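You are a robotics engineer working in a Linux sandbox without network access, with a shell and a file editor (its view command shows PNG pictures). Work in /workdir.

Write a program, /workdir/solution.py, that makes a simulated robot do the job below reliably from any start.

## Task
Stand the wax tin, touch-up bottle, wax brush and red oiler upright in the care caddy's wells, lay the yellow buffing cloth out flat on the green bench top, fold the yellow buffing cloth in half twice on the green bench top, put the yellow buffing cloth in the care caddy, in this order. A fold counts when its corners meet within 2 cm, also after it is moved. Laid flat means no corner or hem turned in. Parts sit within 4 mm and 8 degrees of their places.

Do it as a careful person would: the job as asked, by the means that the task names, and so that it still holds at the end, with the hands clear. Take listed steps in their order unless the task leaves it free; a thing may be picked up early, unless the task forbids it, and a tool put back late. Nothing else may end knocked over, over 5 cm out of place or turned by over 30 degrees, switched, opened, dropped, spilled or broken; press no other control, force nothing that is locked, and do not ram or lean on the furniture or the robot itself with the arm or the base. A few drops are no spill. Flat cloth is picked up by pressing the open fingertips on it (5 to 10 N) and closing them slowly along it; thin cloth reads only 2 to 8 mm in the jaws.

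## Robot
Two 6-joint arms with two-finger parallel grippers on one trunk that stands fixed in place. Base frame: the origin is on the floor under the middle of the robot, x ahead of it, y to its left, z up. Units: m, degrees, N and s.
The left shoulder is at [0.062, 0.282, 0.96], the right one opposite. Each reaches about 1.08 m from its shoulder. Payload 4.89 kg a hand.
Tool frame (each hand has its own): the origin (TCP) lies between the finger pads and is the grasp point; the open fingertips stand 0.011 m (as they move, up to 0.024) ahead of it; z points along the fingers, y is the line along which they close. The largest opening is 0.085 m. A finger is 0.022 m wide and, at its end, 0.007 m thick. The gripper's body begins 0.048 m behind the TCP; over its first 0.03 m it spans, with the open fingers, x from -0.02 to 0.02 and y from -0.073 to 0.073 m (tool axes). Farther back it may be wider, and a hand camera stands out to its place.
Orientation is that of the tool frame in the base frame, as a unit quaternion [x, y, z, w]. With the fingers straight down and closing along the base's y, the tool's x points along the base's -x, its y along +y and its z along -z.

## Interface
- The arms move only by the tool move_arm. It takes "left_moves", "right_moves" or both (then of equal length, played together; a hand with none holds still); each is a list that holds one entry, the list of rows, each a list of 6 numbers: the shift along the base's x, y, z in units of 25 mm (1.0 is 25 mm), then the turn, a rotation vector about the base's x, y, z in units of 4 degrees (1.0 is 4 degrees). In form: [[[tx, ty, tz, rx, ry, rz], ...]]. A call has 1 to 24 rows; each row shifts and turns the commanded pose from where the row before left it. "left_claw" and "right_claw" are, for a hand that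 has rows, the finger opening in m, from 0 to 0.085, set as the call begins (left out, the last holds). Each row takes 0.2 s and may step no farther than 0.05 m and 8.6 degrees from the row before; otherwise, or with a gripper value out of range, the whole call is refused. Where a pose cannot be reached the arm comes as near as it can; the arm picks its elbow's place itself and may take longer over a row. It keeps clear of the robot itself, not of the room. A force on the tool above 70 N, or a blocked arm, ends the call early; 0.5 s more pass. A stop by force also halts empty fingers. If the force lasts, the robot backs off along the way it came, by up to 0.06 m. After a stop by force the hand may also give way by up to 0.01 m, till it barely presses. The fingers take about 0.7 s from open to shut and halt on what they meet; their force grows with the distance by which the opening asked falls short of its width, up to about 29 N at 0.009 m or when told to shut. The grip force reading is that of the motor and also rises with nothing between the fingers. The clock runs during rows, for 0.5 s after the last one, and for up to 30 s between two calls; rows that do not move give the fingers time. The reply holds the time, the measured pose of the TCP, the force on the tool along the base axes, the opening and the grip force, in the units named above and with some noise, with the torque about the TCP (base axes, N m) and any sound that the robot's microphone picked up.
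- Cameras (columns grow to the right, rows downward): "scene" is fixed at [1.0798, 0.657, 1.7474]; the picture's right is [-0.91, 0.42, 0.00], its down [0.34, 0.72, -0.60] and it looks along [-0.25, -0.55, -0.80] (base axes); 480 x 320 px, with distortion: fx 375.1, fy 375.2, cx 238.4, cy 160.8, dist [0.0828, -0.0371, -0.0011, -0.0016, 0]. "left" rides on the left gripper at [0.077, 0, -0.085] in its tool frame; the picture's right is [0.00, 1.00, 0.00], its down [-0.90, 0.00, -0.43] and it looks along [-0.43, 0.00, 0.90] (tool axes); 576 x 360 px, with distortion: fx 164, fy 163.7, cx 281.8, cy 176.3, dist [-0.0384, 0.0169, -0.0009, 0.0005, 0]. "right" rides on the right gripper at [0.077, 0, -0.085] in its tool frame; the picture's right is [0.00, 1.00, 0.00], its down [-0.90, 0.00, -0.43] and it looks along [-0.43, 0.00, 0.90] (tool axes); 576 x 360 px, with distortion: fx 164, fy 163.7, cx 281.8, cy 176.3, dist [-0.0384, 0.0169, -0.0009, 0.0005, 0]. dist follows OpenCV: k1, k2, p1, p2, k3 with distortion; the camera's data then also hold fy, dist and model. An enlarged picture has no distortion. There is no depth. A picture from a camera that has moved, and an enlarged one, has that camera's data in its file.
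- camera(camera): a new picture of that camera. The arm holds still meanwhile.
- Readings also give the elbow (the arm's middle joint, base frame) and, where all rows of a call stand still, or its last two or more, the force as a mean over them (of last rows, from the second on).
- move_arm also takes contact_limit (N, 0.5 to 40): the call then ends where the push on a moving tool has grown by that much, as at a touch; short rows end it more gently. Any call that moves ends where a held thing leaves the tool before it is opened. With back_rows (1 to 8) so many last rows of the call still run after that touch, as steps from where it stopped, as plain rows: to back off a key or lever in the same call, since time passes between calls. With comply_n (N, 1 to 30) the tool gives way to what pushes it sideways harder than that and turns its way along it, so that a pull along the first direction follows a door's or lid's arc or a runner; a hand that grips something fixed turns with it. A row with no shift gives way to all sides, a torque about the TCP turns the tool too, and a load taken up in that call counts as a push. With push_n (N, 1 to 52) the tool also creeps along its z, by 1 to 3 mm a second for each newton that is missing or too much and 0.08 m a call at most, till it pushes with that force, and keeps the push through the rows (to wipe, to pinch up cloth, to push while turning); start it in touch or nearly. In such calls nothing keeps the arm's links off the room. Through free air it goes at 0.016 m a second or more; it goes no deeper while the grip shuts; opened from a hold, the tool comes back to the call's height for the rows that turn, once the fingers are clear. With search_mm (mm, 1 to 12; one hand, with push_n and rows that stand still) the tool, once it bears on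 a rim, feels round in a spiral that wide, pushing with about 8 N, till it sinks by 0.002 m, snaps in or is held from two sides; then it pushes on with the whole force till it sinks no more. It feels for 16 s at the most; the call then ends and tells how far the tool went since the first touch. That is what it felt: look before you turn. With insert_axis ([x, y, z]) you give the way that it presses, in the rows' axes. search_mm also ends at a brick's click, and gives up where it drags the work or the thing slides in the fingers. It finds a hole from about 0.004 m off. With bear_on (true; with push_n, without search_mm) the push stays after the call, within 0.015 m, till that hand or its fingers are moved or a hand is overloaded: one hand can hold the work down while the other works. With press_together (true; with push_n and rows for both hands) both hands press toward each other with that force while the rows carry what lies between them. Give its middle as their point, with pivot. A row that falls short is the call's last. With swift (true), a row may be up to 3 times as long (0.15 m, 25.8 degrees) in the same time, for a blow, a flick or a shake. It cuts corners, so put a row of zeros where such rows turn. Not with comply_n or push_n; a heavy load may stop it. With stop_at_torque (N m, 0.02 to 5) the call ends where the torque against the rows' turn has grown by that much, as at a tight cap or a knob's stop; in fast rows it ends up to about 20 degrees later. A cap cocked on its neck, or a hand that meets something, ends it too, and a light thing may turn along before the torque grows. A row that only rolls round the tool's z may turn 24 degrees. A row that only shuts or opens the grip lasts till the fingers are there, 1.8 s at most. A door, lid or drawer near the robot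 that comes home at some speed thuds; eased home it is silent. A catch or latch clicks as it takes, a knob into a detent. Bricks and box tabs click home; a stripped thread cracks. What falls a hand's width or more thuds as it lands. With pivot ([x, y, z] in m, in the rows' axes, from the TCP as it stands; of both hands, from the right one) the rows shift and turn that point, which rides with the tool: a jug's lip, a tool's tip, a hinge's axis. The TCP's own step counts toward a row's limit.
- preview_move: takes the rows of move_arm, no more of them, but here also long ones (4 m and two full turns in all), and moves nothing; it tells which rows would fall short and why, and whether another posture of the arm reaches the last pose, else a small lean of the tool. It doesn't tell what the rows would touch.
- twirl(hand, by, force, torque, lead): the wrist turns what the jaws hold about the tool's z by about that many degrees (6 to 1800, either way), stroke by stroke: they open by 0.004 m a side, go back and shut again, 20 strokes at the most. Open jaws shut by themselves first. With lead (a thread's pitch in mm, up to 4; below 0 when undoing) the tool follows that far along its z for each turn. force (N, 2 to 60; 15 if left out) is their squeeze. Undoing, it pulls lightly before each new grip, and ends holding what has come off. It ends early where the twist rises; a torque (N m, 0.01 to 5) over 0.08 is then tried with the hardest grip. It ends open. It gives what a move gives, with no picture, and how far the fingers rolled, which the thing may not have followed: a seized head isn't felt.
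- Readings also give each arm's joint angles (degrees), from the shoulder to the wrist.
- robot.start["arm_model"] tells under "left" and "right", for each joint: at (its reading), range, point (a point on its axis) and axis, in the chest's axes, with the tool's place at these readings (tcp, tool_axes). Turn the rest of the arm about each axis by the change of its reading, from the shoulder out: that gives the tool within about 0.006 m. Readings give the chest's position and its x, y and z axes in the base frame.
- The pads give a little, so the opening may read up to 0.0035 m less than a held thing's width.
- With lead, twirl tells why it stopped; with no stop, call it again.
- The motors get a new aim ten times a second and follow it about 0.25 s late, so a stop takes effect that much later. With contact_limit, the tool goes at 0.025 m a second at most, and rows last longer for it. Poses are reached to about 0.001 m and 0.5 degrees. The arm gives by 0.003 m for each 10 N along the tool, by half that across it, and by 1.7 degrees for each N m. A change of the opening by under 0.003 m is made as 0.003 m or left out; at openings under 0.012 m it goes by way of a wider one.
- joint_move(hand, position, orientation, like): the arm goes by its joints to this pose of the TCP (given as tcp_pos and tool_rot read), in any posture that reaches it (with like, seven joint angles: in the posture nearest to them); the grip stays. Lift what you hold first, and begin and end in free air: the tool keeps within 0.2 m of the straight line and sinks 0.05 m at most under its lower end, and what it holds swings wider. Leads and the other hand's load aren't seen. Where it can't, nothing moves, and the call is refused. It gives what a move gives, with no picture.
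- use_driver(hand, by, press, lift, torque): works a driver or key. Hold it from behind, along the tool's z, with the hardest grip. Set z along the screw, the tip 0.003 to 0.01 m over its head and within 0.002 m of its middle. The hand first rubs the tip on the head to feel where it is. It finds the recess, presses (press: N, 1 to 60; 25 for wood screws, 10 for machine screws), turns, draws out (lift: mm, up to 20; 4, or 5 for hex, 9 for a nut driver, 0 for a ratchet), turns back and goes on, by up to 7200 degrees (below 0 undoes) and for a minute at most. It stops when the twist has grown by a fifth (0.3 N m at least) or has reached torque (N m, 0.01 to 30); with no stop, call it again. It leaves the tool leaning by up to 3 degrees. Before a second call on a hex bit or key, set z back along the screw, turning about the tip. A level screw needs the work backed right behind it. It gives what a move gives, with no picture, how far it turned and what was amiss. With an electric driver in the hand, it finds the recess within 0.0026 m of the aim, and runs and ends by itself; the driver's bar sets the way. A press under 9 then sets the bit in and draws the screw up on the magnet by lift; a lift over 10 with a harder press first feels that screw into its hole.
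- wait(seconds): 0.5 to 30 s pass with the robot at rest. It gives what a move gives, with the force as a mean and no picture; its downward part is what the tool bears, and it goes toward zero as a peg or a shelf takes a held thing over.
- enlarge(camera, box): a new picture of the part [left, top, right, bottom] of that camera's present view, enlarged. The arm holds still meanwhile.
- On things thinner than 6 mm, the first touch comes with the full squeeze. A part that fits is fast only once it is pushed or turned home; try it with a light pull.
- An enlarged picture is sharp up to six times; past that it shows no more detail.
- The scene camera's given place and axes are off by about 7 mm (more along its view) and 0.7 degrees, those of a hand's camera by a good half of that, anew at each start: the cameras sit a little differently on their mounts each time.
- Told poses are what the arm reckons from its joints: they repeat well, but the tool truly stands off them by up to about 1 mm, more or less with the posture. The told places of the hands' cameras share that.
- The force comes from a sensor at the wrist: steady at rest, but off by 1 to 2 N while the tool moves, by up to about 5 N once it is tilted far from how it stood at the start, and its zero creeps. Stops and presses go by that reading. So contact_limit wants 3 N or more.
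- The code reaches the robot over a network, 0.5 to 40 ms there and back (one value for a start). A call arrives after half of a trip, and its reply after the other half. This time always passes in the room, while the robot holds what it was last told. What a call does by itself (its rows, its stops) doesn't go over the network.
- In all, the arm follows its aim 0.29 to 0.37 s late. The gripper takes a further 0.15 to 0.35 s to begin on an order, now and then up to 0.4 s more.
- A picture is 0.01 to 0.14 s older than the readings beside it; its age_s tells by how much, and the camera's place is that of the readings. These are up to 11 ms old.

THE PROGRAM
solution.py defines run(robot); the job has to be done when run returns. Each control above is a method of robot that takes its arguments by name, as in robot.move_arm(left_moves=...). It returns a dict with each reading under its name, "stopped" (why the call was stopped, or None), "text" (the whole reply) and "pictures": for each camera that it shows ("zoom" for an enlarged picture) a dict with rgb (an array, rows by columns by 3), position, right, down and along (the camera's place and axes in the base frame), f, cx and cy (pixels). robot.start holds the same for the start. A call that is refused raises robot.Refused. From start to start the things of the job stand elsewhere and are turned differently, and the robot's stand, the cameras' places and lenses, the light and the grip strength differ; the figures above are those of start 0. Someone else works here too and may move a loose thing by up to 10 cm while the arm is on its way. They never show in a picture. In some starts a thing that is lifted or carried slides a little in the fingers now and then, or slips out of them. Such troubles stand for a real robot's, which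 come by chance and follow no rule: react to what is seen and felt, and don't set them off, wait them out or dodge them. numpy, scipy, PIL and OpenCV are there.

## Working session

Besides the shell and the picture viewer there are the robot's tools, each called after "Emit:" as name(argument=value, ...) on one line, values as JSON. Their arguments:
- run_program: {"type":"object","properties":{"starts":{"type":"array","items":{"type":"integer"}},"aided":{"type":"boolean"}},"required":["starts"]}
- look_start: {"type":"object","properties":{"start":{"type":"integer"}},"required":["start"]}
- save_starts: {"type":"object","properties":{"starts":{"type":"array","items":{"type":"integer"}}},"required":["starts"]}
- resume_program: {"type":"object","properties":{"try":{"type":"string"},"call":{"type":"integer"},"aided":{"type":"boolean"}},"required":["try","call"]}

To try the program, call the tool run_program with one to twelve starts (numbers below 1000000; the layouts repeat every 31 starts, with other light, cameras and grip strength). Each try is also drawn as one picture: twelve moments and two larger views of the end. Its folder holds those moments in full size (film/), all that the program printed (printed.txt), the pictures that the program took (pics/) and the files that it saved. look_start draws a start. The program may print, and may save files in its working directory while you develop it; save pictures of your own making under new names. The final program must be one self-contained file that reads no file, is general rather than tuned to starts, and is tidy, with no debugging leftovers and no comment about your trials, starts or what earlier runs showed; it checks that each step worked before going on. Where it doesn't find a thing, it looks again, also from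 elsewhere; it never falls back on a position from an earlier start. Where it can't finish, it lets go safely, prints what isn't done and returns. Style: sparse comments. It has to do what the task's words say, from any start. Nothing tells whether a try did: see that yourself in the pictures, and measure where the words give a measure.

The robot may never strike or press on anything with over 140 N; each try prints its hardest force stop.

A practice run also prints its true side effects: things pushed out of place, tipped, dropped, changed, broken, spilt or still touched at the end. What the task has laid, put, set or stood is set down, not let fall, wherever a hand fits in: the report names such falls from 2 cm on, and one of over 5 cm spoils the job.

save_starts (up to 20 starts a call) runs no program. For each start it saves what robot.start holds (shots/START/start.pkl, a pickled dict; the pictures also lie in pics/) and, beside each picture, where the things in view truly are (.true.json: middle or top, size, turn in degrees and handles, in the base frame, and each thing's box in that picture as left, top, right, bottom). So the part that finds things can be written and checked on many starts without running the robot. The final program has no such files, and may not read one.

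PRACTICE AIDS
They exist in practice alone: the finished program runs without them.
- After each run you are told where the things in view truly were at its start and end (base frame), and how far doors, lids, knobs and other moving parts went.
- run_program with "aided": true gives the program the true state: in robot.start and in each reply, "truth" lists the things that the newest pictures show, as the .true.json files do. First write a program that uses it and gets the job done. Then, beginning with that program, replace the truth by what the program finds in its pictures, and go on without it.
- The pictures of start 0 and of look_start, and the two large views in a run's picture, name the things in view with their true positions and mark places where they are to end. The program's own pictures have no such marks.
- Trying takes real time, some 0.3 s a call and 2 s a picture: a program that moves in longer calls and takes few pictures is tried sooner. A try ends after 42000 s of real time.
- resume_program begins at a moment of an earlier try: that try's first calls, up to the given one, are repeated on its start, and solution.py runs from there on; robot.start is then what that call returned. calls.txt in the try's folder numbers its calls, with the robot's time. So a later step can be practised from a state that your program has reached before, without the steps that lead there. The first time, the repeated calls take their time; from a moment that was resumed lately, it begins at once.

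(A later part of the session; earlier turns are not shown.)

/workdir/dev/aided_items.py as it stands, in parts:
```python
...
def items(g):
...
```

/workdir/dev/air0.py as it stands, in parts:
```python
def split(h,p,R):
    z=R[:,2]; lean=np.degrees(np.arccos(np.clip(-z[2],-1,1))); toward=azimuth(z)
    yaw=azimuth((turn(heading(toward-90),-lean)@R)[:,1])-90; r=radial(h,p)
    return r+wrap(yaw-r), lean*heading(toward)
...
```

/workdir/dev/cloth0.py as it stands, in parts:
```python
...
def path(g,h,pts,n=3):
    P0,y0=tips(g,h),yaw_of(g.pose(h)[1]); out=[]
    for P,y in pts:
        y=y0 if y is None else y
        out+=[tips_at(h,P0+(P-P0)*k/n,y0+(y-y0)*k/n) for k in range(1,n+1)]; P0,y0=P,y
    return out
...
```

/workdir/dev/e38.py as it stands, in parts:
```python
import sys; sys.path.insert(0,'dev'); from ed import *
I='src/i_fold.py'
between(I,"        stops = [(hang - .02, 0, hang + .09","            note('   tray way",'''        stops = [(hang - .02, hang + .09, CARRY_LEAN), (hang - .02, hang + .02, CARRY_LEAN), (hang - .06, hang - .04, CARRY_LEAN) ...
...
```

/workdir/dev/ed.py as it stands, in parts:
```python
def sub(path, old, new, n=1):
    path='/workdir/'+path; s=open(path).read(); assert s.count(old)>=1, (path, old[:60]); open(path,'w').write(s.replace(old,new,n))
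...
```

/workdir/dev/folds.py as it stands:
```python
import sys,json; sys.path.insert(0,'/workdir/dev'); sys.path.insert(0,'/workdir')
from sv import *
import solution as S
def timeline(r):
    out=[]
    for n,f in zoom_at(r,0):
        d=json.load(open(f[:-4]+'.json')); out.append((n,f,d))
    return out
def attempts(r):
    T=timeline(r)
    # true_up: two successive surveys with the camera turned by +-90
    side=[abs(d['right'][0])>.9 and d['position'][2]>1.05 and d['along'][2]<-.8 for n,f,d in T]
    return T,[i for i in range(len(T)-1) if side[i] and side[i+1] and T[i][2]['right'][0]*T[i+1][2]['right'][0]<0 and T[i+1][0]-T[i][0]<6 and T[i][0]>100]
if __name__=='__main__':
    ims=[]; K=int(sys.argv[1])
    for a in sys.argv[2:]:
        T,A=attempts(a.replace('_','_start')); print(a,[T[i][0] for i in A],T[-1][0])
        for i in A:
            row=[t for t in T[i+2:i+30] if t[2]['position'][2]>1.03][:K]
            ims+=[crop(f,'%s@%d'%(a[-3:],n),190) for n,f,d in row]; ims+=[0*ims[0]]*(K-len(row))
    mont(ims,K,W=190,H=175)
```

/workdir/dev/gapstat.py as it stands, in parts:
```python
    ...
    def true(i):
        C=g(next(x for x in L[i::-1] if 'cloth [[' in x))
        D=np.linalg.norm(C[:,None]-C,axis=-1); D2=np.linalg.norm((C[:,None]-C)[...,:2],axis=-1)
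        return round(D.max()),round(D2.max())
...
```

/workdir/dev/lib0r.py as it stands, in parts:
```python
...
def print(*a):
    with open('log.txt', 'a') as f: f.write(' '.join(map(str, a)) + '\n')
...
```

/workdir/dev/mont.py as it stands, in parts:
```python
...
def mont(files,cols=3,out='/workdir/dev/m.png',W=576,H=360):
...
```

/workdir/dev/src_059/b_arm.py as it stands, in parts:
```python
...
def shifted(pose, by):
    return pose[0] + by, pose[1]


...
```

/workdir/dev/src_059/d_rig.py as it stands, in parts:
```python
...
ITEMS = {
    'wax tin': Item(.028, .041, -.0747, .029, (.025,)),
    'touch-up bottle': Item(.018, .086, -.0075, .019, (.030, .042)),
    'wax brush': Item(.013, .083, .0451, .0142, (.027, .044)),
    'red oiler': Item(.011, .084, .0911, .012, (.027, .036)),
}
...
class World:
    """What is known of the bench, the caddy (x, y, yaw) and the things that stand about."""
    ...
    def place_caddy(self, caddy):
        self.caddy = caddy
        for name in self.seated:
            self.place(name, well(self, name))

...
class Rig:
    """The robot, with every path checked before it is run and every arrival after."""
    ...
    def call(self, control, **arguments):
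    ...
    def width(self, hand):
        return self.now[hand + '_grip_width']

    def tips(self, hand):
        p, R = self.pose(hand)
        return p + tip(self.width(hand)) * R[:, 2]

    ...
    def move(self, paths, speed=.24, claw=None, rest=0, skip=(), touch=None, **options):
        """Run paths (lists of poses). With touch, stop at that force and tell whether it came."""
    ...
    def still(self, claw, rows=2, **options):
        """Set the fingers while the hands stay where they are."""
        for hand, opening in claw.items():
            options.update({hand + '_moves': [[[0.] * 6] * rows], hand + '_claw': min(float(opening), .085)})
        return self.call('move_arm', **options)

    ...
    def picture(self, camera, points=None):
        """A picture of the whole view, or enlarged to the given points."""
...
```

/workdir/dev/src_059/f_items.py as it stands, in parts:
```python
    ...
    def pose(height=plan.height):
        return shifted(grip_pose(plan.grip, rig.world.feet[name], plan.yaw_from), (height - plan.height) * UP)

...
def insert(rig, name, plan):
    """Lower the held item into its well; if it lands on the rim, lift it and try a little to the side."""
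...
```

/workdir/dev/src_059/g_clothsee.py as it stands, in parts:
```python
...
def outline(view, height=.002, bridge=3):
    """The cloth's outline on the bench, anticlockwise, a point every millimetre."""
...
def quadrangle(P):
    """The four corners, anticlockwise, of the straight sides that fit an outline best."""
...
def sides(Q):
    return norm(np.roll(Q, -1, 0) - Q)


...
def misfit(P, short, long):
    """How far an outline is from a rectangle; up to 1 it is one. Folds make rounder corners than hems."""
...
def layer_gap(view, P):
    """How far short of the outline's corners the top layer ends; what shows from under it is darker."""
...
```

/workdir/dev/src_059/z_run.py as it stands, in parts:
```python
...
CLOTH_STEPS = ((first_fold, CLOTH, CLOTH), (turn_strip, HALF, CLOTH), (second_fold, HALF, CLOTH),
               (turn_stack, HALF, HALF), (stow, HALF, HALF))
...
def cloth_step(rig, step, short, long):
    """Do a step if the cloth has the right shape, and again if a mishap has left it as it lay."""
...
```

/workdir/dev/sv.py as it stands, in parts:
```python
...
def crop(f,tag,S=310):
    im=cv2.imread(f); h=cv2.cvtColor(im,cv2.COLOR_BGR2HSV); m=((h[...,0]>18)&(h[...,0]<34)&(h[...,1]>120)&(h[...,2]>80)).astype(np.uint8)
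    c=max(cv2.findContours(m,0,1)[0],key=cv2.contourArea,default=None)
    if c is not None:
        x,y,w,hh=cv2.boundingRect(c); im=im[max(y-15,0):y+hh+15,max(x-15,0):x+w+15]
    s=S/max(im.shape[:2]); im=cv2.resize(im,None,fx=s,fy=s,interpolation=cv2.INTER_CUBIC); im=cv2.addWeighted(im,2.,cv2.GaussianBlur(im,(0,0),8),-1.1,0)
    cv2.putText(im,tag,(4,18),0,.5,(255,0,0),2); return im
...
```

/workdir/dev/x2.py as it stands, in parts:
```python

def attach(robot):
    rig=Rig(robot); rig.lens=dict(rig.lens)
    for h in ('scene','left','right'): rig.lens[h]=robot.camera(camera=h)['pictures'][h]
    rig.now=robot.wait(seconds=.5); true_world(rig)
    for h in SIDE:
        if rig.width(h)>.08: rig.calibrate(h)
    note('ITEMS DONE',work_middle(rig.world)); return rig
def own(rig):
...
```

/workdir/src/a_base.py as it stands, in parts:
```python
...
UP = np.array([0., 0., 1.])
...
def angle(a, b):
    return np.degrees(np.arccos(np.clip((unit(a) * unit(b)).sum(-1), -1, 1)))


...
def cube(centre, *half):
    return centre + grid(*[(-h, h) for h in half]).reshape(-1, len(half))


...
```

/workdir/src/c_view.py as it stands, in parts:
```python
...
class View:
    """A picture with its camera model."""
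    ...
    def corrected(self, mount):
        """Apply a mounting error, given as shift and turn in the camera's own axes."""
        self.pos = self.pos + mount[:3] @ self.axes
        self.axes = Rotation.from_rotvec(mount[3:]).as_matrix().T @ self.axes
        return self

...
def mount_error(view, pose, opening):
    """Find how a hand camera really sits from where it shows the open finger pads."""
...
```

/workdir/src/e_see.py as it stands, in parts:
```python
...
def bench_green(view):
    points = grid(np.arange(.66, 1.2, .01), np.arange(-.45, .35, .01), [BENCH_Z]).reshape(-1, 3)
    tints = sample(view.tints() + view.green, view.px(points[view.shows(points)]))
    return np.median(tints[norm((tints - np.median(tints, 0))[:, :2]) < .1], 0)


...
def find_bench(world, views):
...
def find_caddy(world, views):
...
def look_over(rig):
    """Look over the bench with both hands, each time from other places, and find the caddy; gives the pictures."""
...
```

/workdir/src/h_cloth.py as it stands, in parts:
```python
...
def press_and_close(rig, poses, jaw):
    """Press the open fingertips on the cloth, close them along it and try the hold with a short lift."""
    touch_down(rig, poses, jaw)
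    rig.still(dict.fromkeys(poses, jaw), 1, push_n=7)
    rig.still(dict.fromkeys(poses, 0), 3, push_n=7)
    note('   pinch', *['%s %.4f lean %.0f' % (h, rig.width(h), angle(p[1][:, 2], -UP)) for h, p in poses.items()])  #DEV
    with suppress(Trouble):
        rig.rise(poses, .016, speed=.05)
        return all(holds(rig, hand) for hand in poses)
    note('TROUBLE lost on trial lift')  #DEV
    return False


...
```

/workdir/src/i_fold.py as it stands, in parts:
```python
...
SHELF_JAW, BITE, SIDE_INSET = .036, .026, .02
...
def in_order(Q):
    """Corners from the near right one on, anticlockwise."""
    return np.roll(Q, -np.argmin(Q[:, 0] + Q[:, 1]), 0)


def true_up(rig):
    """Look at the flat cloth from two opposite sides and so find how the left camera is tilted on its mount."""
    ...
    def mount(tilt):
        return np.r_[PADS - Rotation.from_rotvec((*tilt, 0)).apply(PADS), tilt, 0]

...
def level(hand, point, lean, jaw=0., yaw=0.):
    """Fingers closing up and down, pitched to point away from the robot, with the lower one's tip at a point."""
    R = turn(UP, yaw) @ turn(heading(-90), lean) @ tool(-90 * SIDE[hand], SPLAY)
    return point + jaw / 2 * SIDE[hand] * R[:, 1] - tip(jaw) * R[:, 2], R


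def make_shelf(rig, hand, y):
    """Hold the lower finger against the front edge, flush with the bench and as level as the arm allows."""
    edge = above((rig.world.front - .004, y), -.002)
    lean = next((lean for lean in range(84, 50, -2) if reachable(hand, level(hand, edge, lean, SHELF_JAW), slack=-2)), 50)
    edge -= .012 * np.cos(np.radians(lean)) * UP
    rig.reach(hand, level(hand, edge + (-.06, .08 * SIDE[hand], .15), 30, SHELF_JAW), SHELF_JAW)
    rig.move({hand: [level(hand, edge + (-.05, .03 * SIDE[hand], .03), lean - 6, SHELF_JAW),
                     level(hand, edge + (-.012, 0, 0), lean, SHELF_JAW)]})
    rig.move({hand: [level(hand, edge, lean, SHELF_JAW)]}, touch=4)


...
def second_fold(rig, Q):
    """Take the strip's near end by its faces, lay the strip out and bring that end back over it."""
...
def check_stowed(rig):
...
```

View /workdir/dev/m.png

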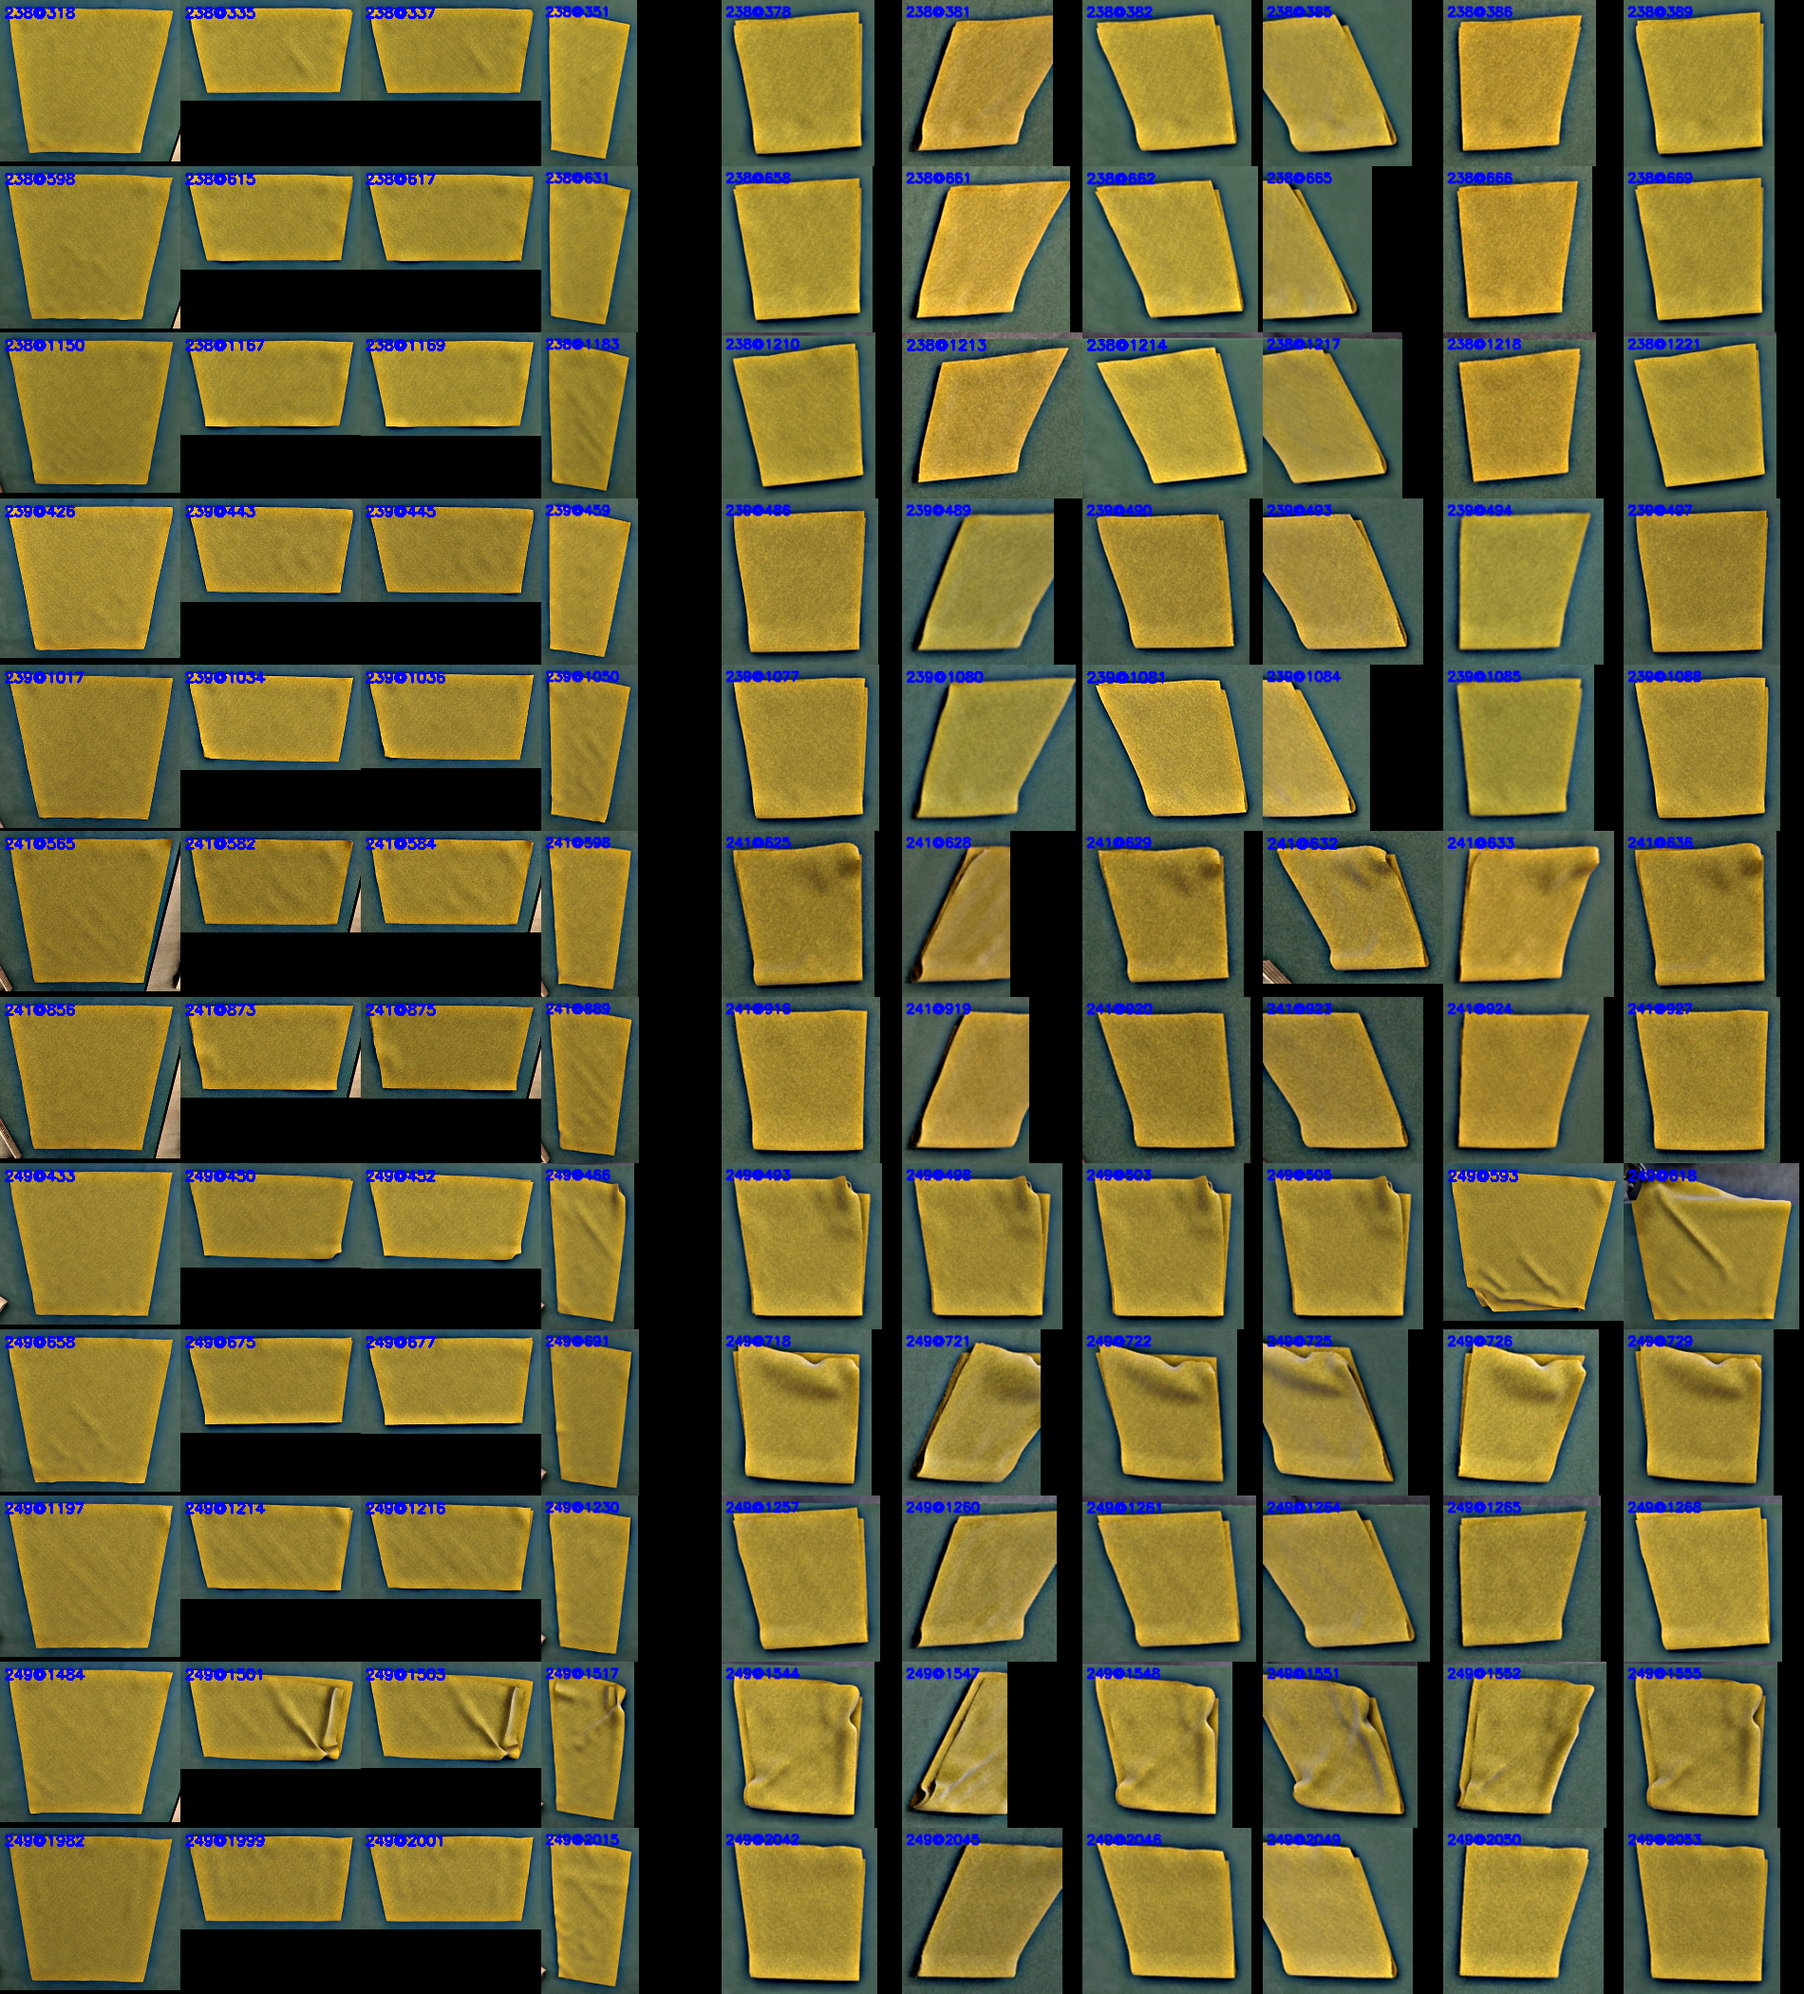

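```bash
cd /workdir; cat > dev/stows.py <<'EOF'
import sys; sys.path.insert(0,'/workdir/dev')
from folds import *
def mk(f,d,mount=None):
    d=dict(d); d['rgb']=cv2.imread(f)[...,::-1].copy(); v=S.View(d)
    if mount is not None: v.corrected(mount)
    return v
def mounts(T):
    out=[]
    for k in (0,3):
        E=[]
        for n,f,d in T[k:k+3]:
            v=mk(f,d); R=np.diag([-1.,1,-1]); E.append(S.mount_error(v,(v.pos-R@(.077,0,-.085),R),.085))
        out.append(np.median(E,0))
    return out
def stows(r):
    T,A=attempts(r)
    if not A: return
    M=mounts(T); green=S.bench_green(mk(*T[6][1:],M[1]))
    for a,b in zip(A,A[1:]+[len(T)]):
        seg=T[a:b]
        lv=[i for i,(n,f,d) in enumerate(seg[:40]) if d['position'][2]<.86]
        for j in range(len(seg)-1):
            if lv and j>lv[-1] and j<lv[-1]+5 and seg[j+1][0]-seg[j][0]==2 and seg[j][2]['position'][1]<-.1 and seg[j+1][2]['position'][1]<-.1:
                vs=[]
                for t in (seg[lv[-1]-1],seg[lv[-1]+1],seg[j+1]):
                    v=mk(*t[1:],M[1]); v.green=green; vs.append((t[0],t[1],v))
                yield vs,b==len(T); break
if __name__=='__main__':
    ims=[]
    for r in sorted(glob.glob('/workdir/runs/%s_start*'%sys.argv[1])):
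        r=r.split('/')[-1]
        for vs,last in stows(r):
            n,f,v=vs[-1]; P=S.outline(v,.012,9); L=S.sides(S.quadrangle(P)); g=S.layer_gap(v,P)
            tag='%s %s g%.0f d%.0f m%.1f'%(r[-3:],'ok' if last else 'NO',g*1000,abs(L[:2]-L[2:]).max()*1000,S.misfit(P,.168,.168))
            print(tag,n,(L*1000).round())
            if not last: ims+=[crop(vs[1][1],'@%d'%vs[1][0],300),crop(f,tag,300)]
    mont(ims+[0*ims[0]]*(-len(ims)%6),6,W=300,H=300)
EOF
python3 -W ignore dev/stows.py 060
```

```text
238 NO g36 d12 m2.0 434 [167. 186. 164. 174.]
238 NO g19 d12 m0.7 706 [167. 161. 166. 174.]
238 ok g7 d2 m0.3 1258 [168. 165. 165. 167.]
239 ok g9 d4 m0.5 1128 [166. 167. 165. 163.]
240 ok g11 d4 m0.5 516 [168. 164. 164. 167.]
241 NO g38 d6 m0.7 673 [168. 162. 165. 168.]
241 ok g12 d12 m0.8 964 [163. 166. 175. 166.]
242 NO g19 d19 m1.2 373 [177. 165. 158. 157.]
242 ok g13 d3 m0.8 682 [167. 168. 164. 167.]
243 ok g8 d9 m0.6 643 [166. 162. 166. 171.]
244 NO g32 d6 m0.5 385 [164. 164. 170. 168.]
244 ok g10 d8 m0.7 695 [167. 166. 165. 174.]
246 NO g16 d10 m0.8 1228 [162. 165. 172. 167.]
246 NO g15 d12 m0.8 1519 [166. 163. 165. 175.]
249 NO g22 d19 m1.2 774 [167. 160. 166. 178.]
249 NO g18 d7 m0.6 1305 [170. 165. 163. 166.]
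249 NO g19 d4 m0.9 1592 [166. 164. 165. 168.]
249 ok g9 d5 m0.5 2090 [168. 163. 164. 167.]
```

View /workdir/dev/m.png

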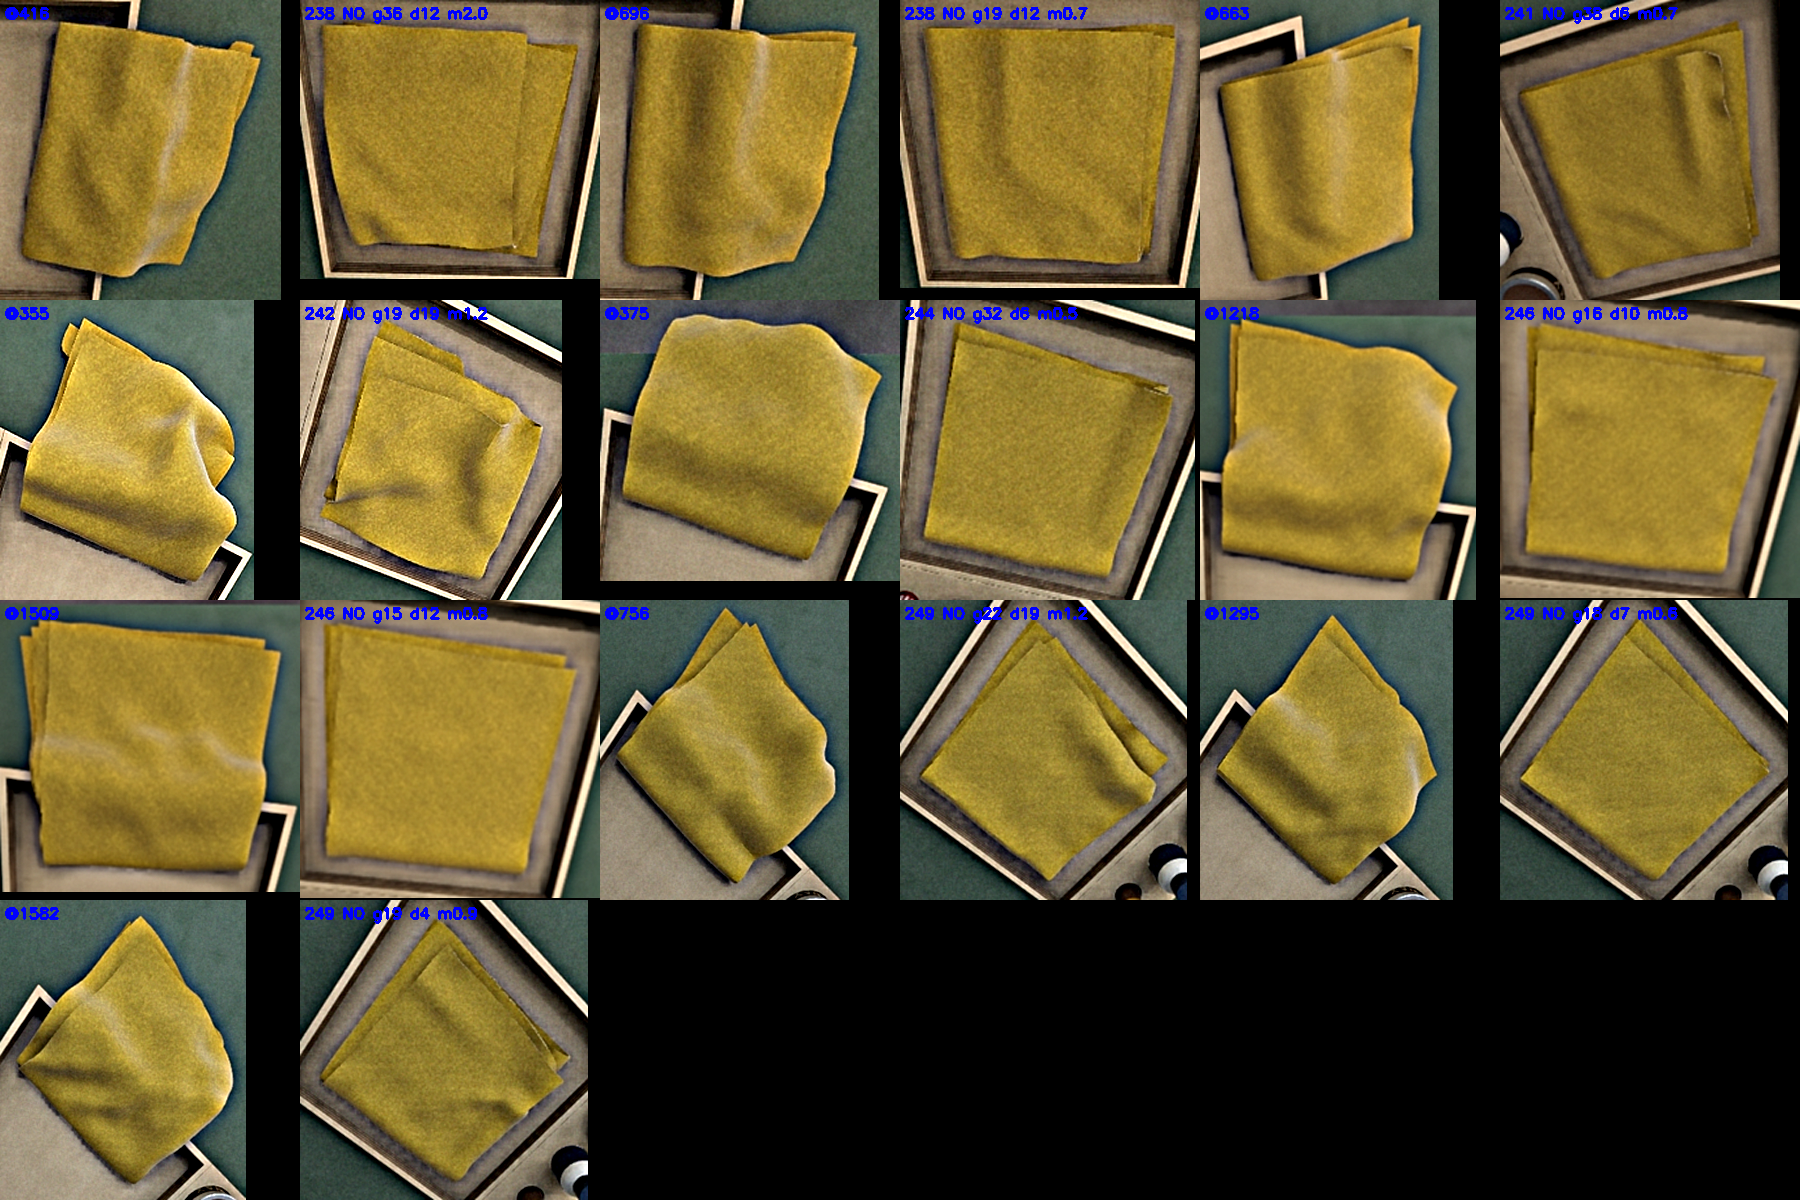

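```bash
cd /workdir; cat dev/x23.py; cat dev/build.sh; cat dev/devlib.py | head -90; cat dev/guard2.py
```

```text
OUT=[]; COLS=[5]
def add(im,tag):
    s=min(380/im.shape[1],260/im.shape[0]); im=cv2.resize(im,None,fx=s,fy=s,interpolation=cv2.INTER_AREA); c=np.zeros((260,380,3),np.uint8); c[:im.shape[0],:im.shape[1]]=im[:260,:380]
    cv2.putText(c,tag,(4,14),0,.5,(255,255,255),1); OUT.append(c); n=COLS[0]; A=OUT+[0*c]*(-len(OUT)%n); cv2.imwrite('top.png',np.vstack([np.hstack(A[i:i+n]) for i in range(0,len(A),n)]))
def snap(rig,tag,pts,cam='left'): add(cv2.convertScaleAbs(rig.picture(cam,pts).rgb[...,::-1] if cam=='scene' else rig.picture(cam,pts).rgb[::-1,::-1,::-1].copy(),alpha=1.4,beta=-30),tag)
def watch(rig,M,way,h=.09):
    for d in np.arange(.24,.5,.03):
        with suppress(Trouble):
            w=above(M+d*way,h); rig.reach('left',(w,tool(azimuth(M-w),58)),.085); return
def run(robot):
    rig=attach(robot); M=tray_middle(rig.world); path,wall=tray_path(rig,rig.pose('right')); n=heading(wall)
    play(rig,path,wall,M,n); print(((own(rig)-(0,0,.74))*1000).round().tolist(),true(rig,'cloth')['top_z'])
def pull(rig,wall,M,n):
    P=outline(survey(rig,M+.03*n,.2,'right')[0],.012); draw_in(rig,P,wall)
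    v=survey(rig,M,.2,'right')[0]; print(misfit(outline(v,.012),HALF,HALF)); snap(rig,'in',cube(M,.1,.1,0),'right'); rig.park('right')
    watch(rig,M+.04*n,heading(115),.05); snap(rig,'in',cube(M,.08,.08,.02))
#!/bin/bash
# build.sh MAIN : dev build of solution.py
cd /workdir
cat src/[a-y]_*.py dev/devlib.py $@ dev/guard2.py > solution.py && python3 -c "import solution"


import time
_T0=time.time(); CAP=3300
def note(*a):
    with open('log.txt','a') as f: f.write(' '.join(map(str,a))+'\n')
Rig.n=0; Rig.truth=None
def trace(rig,control,r):
    rig.n+=1; _RIG[0]=rig
    if rig.now['time_s']>CAP: raise RuntimeError('cap')
    if r.get('truth'): rig.truth=r['truth']
    extra=[l for l in r['text'].split('\n') if not l.startswith(('time_s','left_','right_','chest','left joints','right joints','taken','stops so far')) and 'times; it has' not in l and 'as much as was asked' not in l]
    if extra: note('   !',rig.n,control,' | '.join(extra)[:260])
def true(rig,name,key='centre'):
    return next((t for t in rig.truth or [] if name in t['name'] and key in t),None)
_K=[0]
def keep(view,marks=(),line=None,tag=''):
    im=view.rgb[...,::-1].copy()
    if line is not None: cv2.polylines(im,[view.px(line).round().astype(np.int32)],True,(255,0,255),1)
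    for c in marks:
        a,b=view.px(np.array([c.point,c.point+.02*c.inward])).round().astype(int); cv2.line(im,tuple(a),tuple(b),(255,0,0),1,cv2.LINE_AA); cv2.putText(im,'%.1f'%c.flaw,tuple(a+(4,-4)),0,.5,(255,255,255),1,cv2.LINE_AA)
    _K[0]+=1; cv2.imwrite('v%02d_%s.jpg'%(_K[0],tag),im)
def show_cloth(rig,view=None,P=None):
    if view is not None: keep(view,corners_of(view,P)[:5],None,'survey')
    elif rig.truth: rig.picture('scene')
    t=true(rig,'cloth')
    if t: note('   cloth',[[round(1000*x) for x in (c[0],c[1],c[2]-.74)] for c in t['own_corners']],t['lies_open'],'top',round(1000*(t['top_z']-.74)),'t=%.0f/%.0f'%(rig.now['time_s'],time.time()-_T0))
def show_corner(rig,hand,view,c):
    keep(view,[c],None,hand); t=true(rig,'cloth'); s=''
    if t:
        C=np.array(t['own_corners']); k=np.argmin(norm(C-c.point)); s='true %d off %s'%(k,((C[k]-c.point)*1000).round())
    note('   corner',hand,c.point[:2].round(3),'az %.0f angle %.0f flaw %.1f'%(azimuth(c.inward),c.angle,c.flaw),s)
def true_world(rig):
    rig.picture('scene'); W=rig.world; b=true(rig,'bench','top')['top']; c=true(rig,'caddy')
    W.front,W.back,W.right,W.left=b[0]-.325,b[0]+.325,b[1]-.52,b[1]+.52; W.caddy=vec(*c['centre'][:2],c['yaw'])
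    for n,r,h,u in (('tin',.028,.041,-.0747),('bottle',.018,.086,-.0075),('brush',.013,.083,.0451),('oiler',.011,.084,.0911)):
        W.posts[n]=[(*in_caddy(W.caddy,u,WELL_ROW,0)[:2],r,FLOOR_Z+h)]
import pickle
_V=[]
def save(kind,rig,view,**k):
    _V.append(0); pickle.dump(dict(kind=kind,view=dict(view.__dict__),truth=rig.truth,poses={h:(*rig.pose(h),rig.width(h)) for h in SIDE},**k),open('d%02d.pkl'%len(_V),'wb'))
_RIG=[None]
def off_truth(rig,name,foot,axis=UP):
    t=true(_RIG[0],name) if _RIG[0] else None
    return '' if not t else 'true %s tilt %d/%.0f'%(((vec(*t['centre'])-foot-axis*ITEMS[name].height/2)*1000).round().astype(int).tolist(),t['tilt'],angle(axis,UP))

_run=run
def run(robot):
    try: _run(robot)
    except Exception:
        import traceback; note('CRASH',traceback.format_exc())
    note('real %.0f'%(time.time()-_T0))
```

```bash
cd /workdir; cat > dev/rebuild.py <<'EOF'
import sys; sys.path.insert(0,'/workdir/dev')
from stows import *
def rebuild(r,call):
    T,A=attempts(r); M=mounts(T); W=S.World()
    hands=['right','left','left','right']; V=[mk(*T[6+i][1:],M[h=='right']) for i,h in enumerate(hands)]; G={}
    for v,h in zip(V,hands): v.green=G[h]=S.bench_green(v)
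    S.find_bench(W,V); S.find_caddy(W,V)
    class R: pass
    rig=R(); rig.mount={'left':M[0].copy(),'right':M[1]}
    for a in A:
        if T[a][0]<call:
            it=iter(T[a:a+2])
            def survey(rig,yaw):
                v=mk(*next(it)[1:],rig.mount['left']); v.green=G['left']; return v,S.outline(v)
            S.survey=survey; S.true_up(rig); print('# mount',(rig.mount['left']*1000).round(1))
    return dict(mount={k:v.round(5).tolist() for k,v in rig.mount.items()},green={k:v.astype(float).round(3).tolist() for k,v in G.items()},front=float(W.front),left=float(W.left),caddy=W.caddy.round(4).tolist())
if __name__=='__main__':
    print('STATE=',rebuild(sys.argv[1].replace('_','_start'),int(sys.argv[2])))
    print('''def attach(robot):
    rig=Rig(robot); W=rig.world
    rig.mount.update({k:np.array(v) for k,v in STATE['mount'].items()}); rig.green.update({k:np.array(v) for k,v in STATE['green'].items()})
    W.front,W.left=STATE['front'],STATE['left']; W.back,W.right=W.front+.65,W.left-1.04; W.seated=set(ITEMS); W.place_caddy(np.array(STATE['caddy']))
    rig.lens={c:rig.call('camera',camera=c)['pictures'][c] for c in ('left','right','scene')}
    return rig
CAP=9e9''')
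EOF
python3 -W ignore dev/rebuild.py 060_246 363 > dev/st.py; head -3 dev/st.py
cat > dev/x26.py <<'EOF'
OUT=[]; COLS=[4]
def add(im,tag):
    s=min(460/im.shape[1],330/im.shape[0]); im=cv2.resize(im,None,fx=s,fy=s,interpolation=cv2.INTER_AREA); c=np.zeros((330,460,3),np.uint8); c[:im.shape[0],:im.shape[1]]=im[:330,:460]
    cv2.putText(c,tag,(4,14),0,.5,(255,255,255),1); OUT.append(c); n=COLS[0]; A=OUT+[0*c]*(-len(OUT)%n); cv2.imwrite('top.png',np.vstack([np.hstack(A[i:i+n]) for i in range(0,len(A),n)]))
def snap(rig,tag,pts,cam='left'):
    im=rig.picture(cam,pts).rgb[...,::-1].copy()
    if cam!='scene': im=np.rot90(im,1 if cam=='right' else -1).copy()
    add(cv2.convertScaleAbs(im,alpha=1.5,beta=-10),tag)
def both(rig,tag):
    t=rig.tips('left'); snap(rig,tag,cube(t,.05,.07,.04)); snap(rig,tag,cube(t-(0,.05,0),.08,.12,.04),'scene')
    p,R=rig.pose('left'); low=t-rig.width('left')/2*R[:,1]
    print(tag,'low',(low*1000).round(1),'lean %.0f'%angle(R[:,2],-UP),'w',rig.width('left'),rig.width('right'),'R',(rig.tips('right')*1000).round(),true(rig,'cloth')['own_corners'][:4])
_ms,_gf=make_shelf,grip_faces
def make_shelf(rig,hand,y):
    _ms(rig,hand,y)
    if hand=='left': both(rig,'shelf')
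class Done(Exception): pass
def grip_faces(rig,hand):
    if hand=='left':
        both(rig,'pulled'); rig.still({hand:0},3); both(rig,'shut'); raise Done
    _gf(rig,hand)
def run(robot):
    rig=attach(robot); P=survey(rig)[1]; Q=quadrangle(P); print((in_order(Q)*1000).round().tolist(),true(rig,'cloth')['own_corners'])
    with suppress(Done): second_fold(rig,Q)
EOF
bash dev/build.sh src/z_run.py dev/st.py dev/x26.py
```

```text
# mount [ 4.6 -4.8 -0.3 -1.8 -0.2  1.3]
STATE= {'mount': {'left': [0.00462, -0.00481, -0.00027, -0.00181, -0.0002, 0.00133], 'right': [0.00178, -0.00086, 0.00198, 0.0, 0.0, 0.01358]}, 'green': {'right': [-0.217, -0.182, 4.493], 'left': [-0.247, -0.156, 4.352]}, 'front': 0.6420000000000001, 'left': 0.39500000000000063, 'caddy': [0.8991, -0.2446, 262.76]}
def attach(robot):
```

Emit:
resume_program(try="060_start246", call=363, aided=true)

```text
start 246: the program ran to its end; ended at 617 s after 27 calls; force stops 0; side effects: ck cloth is still touched; picture: runs/061_start246/film.png
truly, at the start (base frame, m): care caddy middle [0.904, -0.241, 0.753], turned -97.0 degrees; small wax tin middle [0.812, -0.055, 0.76], turned -9.0 degrees; touch-up bottle middle [0.754, 0.195, 0.783], turned 133.0 degrees; wax brush middle [0.833, 0.262, 0.782], turned 75.0 degrees; red oiler middle [0.736, 0.06, 0.782], turned -143.0 degrees; yellow buffing cloth middle [0.961, 0.194, 0.763], its own corners [[0.91, 0.17, 0.741], [1.007, 0.081, 0.744], [0.921, 0.134, 0.773], [0.95, 0.251, 0.741]], 18% lying open; green bench top top [0.97, -0.125, 0.74], turned -90.0 degrees; care caddy top [0.866, -0.236, 0.746], turned -97.0 degrees
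truly, at the end (base frame, m): care caddy middle [0.904, -0.241, 0.753], turned -97.0 degrees; small wax tin middle [1.023, -0.179, 0.766], turned -10.0 degrees; touch-up bottle middle [1.014, -0.246, 0.789], turned 152.0 degrees; wax brush middle [1.009, -0.297, 0.788], turned 91.0 degrees; red oiler middle [1.003, -0.345, 0.788], turned 143.0 degrees; yellow buffing cloth middle [0.776, 0.04, 0.743], its own corners [[0.603, -0.012, 0.756], [0.933, -0.055, 0.741], [0.933, -0.058, 0.743], [0.598, -0.017, 0.758]], 50% lying open; green bench top top [0.97, -0.125, 0.74], turned -90.0 degrees; care caddy top [0.866, -0.236, 0.746], turned -97.0 degrees; model drawer middle [0.754, 0.546, 0.765], turned -93.0 degrees
[[658.0, -15.0, 742.0], [986.0, -60.0, 742.0], [1014.0, 109.0, 742.0], [677.0, 153.0, 742.0]] [[0.662, -0.009, 0.741], [0.985, -0.055, 0.741], [0.985, -0.058, 0.743], [0.658, -0.015, 0.743]]
shelf low [638.6 123.9 736.4] lean 80 w 0.0361 0.0028 R [640.   2. 755.] [[0.618, -0.008, 0.756], [0.944, -0.05, 0.741], [0.945, -0.053, 0.743], [0.612, -0.012, 0.758]]
pulled low [638.5 123.8 736.3] lean 80 w 0.0361 0.0028 R [626.  -3. 755.] [[0.603, -0.012, 0.756], [0.933, -0.055, 0.741], [0.933, -0.058, 0.743], [0.598, -0.017, 0.758]]
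shut low [642.6 123.7 753.9] lean 80 w 0.0 0.0028 R [626.  -2. 754.] [[0.603, -0.012, 0.756], [0.933, -0.055, 0.741], [0.933, -0.058, 0.743], [0.598, -0.017, 0.758]]
```

View /workdir/runs/061_start246/top.png

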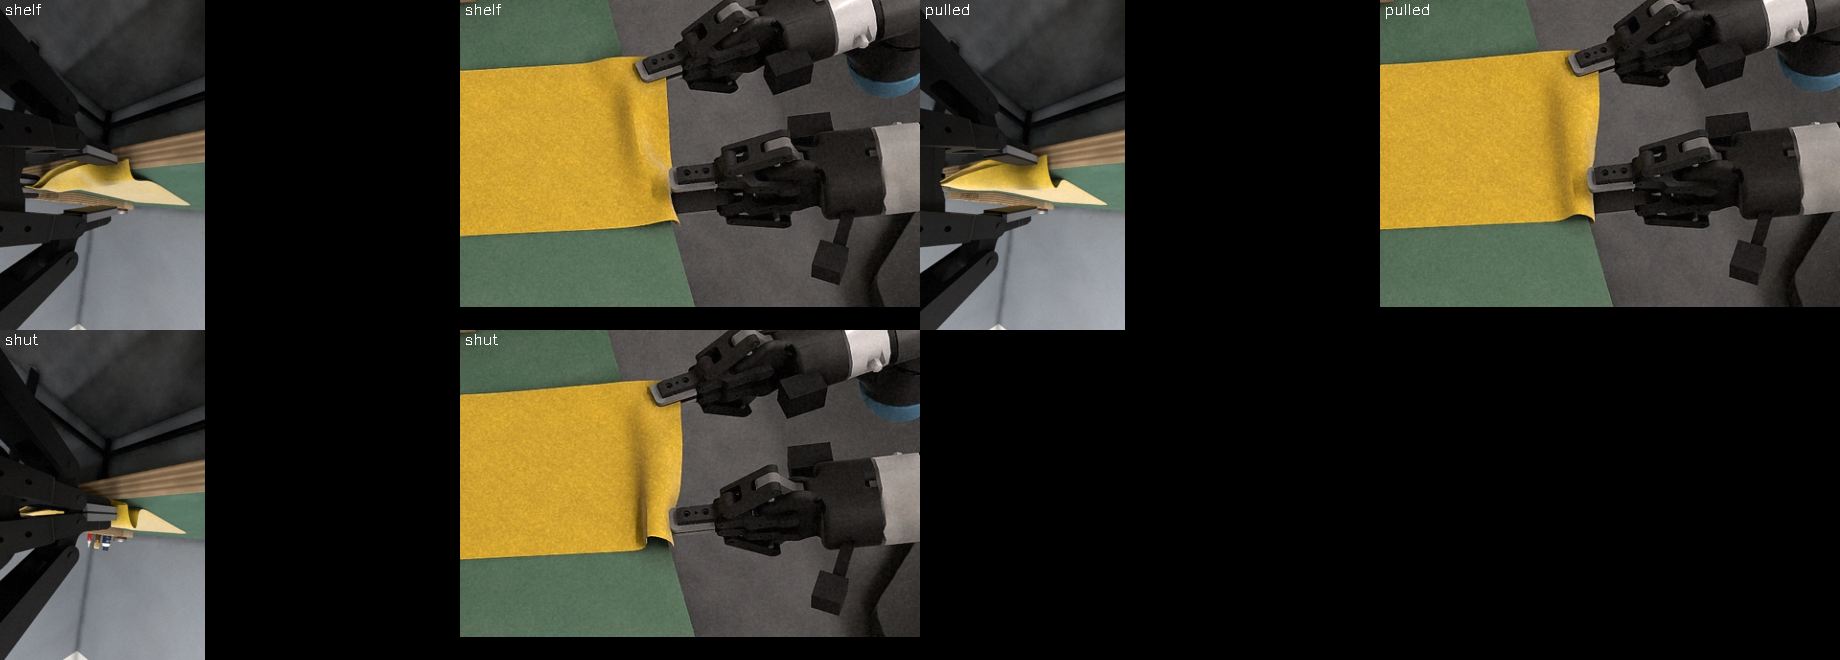

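```bash
cd /workdir; python3 - <<'EOF'
import sys; sys.path.insert(0,'dev')
from ed import *
sub('src/i_fold.py', """                     level(hand, edge + (-.012, 0, 0), lean, SHELF_JAW)]})
    rig.move({hand: [level(hand, edge, lean, SHELF_JAW)]}, touch=4)
""", """                     level(hand, edge + (-.028, 0, -.009), lean - 2, SHELF_JAW)]})
    rig.move({hand: [level(hand, edge - .009 * UP, lean, SHELF_JAW)]}, touch=4)
    rig.move({hand: [shifted(rig.pose(hand), .009 * UP)]}, .05)
""")
sub('src/i_fold.py', '''"""Hold the lower finger against the front edge, flush with the bench and as level as the arm allows."""''', '''"""Bring the lower finger, as level as the arm allows, up along the front edge till it is flush with the bench."""''')
sub('dev/x26.py', "both(rig,'shut'); raise Done", "both(rig,'shut')")
sub('dev/x26.py', "    with suppress(Done): second_fold(rig,Q)", "    second_fold(rig,Q); print(true(rig,'cloth')['own_corners'])\n    look_over(rig)\n    for s in CLOTH_STEPS[3:]: cloth_step(rig,*s)\n    check_stowed(rig)")
EOF
bash dev/build.sh src/z_run.py dev/st.py dev/x26.py
```

```text
(no output)
```

Emit:
resume_program(try="060_start246", call=363, aided=true)

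```text
start 246: the program ran to its end; ended at 738 s after 106 calls; force stops 0; side effects: none; picture: runs/062_start246/film.png
truly, at the start (base frame, m): care caddy middle [0.904, -0.241, 0.753], turned -97.0 degrees; small wax tin middle [0.812, -0.055, 0.76], turned -9.0 degrees; touch-up bottle middle [0.754, 0.195, 0.783], turned 133.0 degrees; wax brush middle [0.833, 0.262, 0.782], turned 75.0 degrees; red oiler middle [0.736, 0.06, 0.782], turned -143.0 degrees; yellow buffing cloth middle [0.961, 0.194, 0.763], its own corners [[0.91, 0.17, 0.741], [1.007, 0.081, 0.744], [0.921, 0.134, 0.773], [0.95, 0.251, 0.741]], 18% lying open; green bench top top [0.97, -0.125, 0.74], turned -90.0 degrees; care caddy top [0.866, -0.236, 0.746], turned -97.0 degrees
truly, at the end (base frame, m): care caddy middle [0.904, -0.241, 0.753], turned -97.0 degrees; small wax tin middle [1.023, -0.179, 0.766], turned -10.0 degrees; touch-up bottle middle [1.014, -0.246, 0.789], turned 152.0 degrees; wax brush middle [1.009, -0.297, 0.788], turned 91.0 degrees; red oiler middle [1.003, -0.345, 0.788], turned 143.0 degrees; yellow buffing cloth middle [0.869, -0.241, 0.75], its own corners [[0.783, -0.305, 0.752], [0.779, -0.308, 0.749], [0.779, -0.321, 0.747], [0.788, -0.309, 0.753]], 27% lying open; green bench top top [0.97, -0.125, 0.74], turned -90.0 degrees; care caddy top [0.866, -0.236, 0.746], turned -97.0 degrees; model drawer middle [0.754, 0.546, 0.765], turned -93.0 degrees; model drawer middle [0.754, 0.675, 0.765], turned -88.0 degrees
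[[658.0, -15.0, 742.0], [986.0, -60.0, 742.0], [1014.0, 109.0, 742.0], [677.0, 153.0, 742.0]] [[0.662, -0.009, 0.741], [0.985, -0.055, 0.741], [0.985, -0.058, 0.743], [0.658, -0.015, 0.743]]
shelf low [638.3 123.8 735.7] lean 80 w 0.0361 0.0028 R [641.   1. 755.] [[0.618, -0.006, 0.757], [0.944, -0.049, 0.741], [0.944, -0.052, 0.743], [0.613, -0.011, 0.759]]
pulled low [638.3 123.8 735.7] lean 80 w 0.0361 0.0028 R [626.  -4. 755.] [[0.603, -0.01, 0.757], [0.933, -0.053, 0.741], [0.934, -0.056, 0.743], [0.598, -0.016, 0.759]]
shut low [641.6 123.7 747.1] lean 80 w 0.0123 0.0028 R [626.  -4. 755.] [[0.603, -0.01, 0.757], [0.933, -0.053, 0.741], [0.934, -0.056, 0.743], [0.598, -0.016, 0.759]]
[[0.671, -0.024, 0.744], [0.672, -0.025, 0.742], [0.673, -0.03, 0.741], [0.671, -0.031, 0.745]]
```

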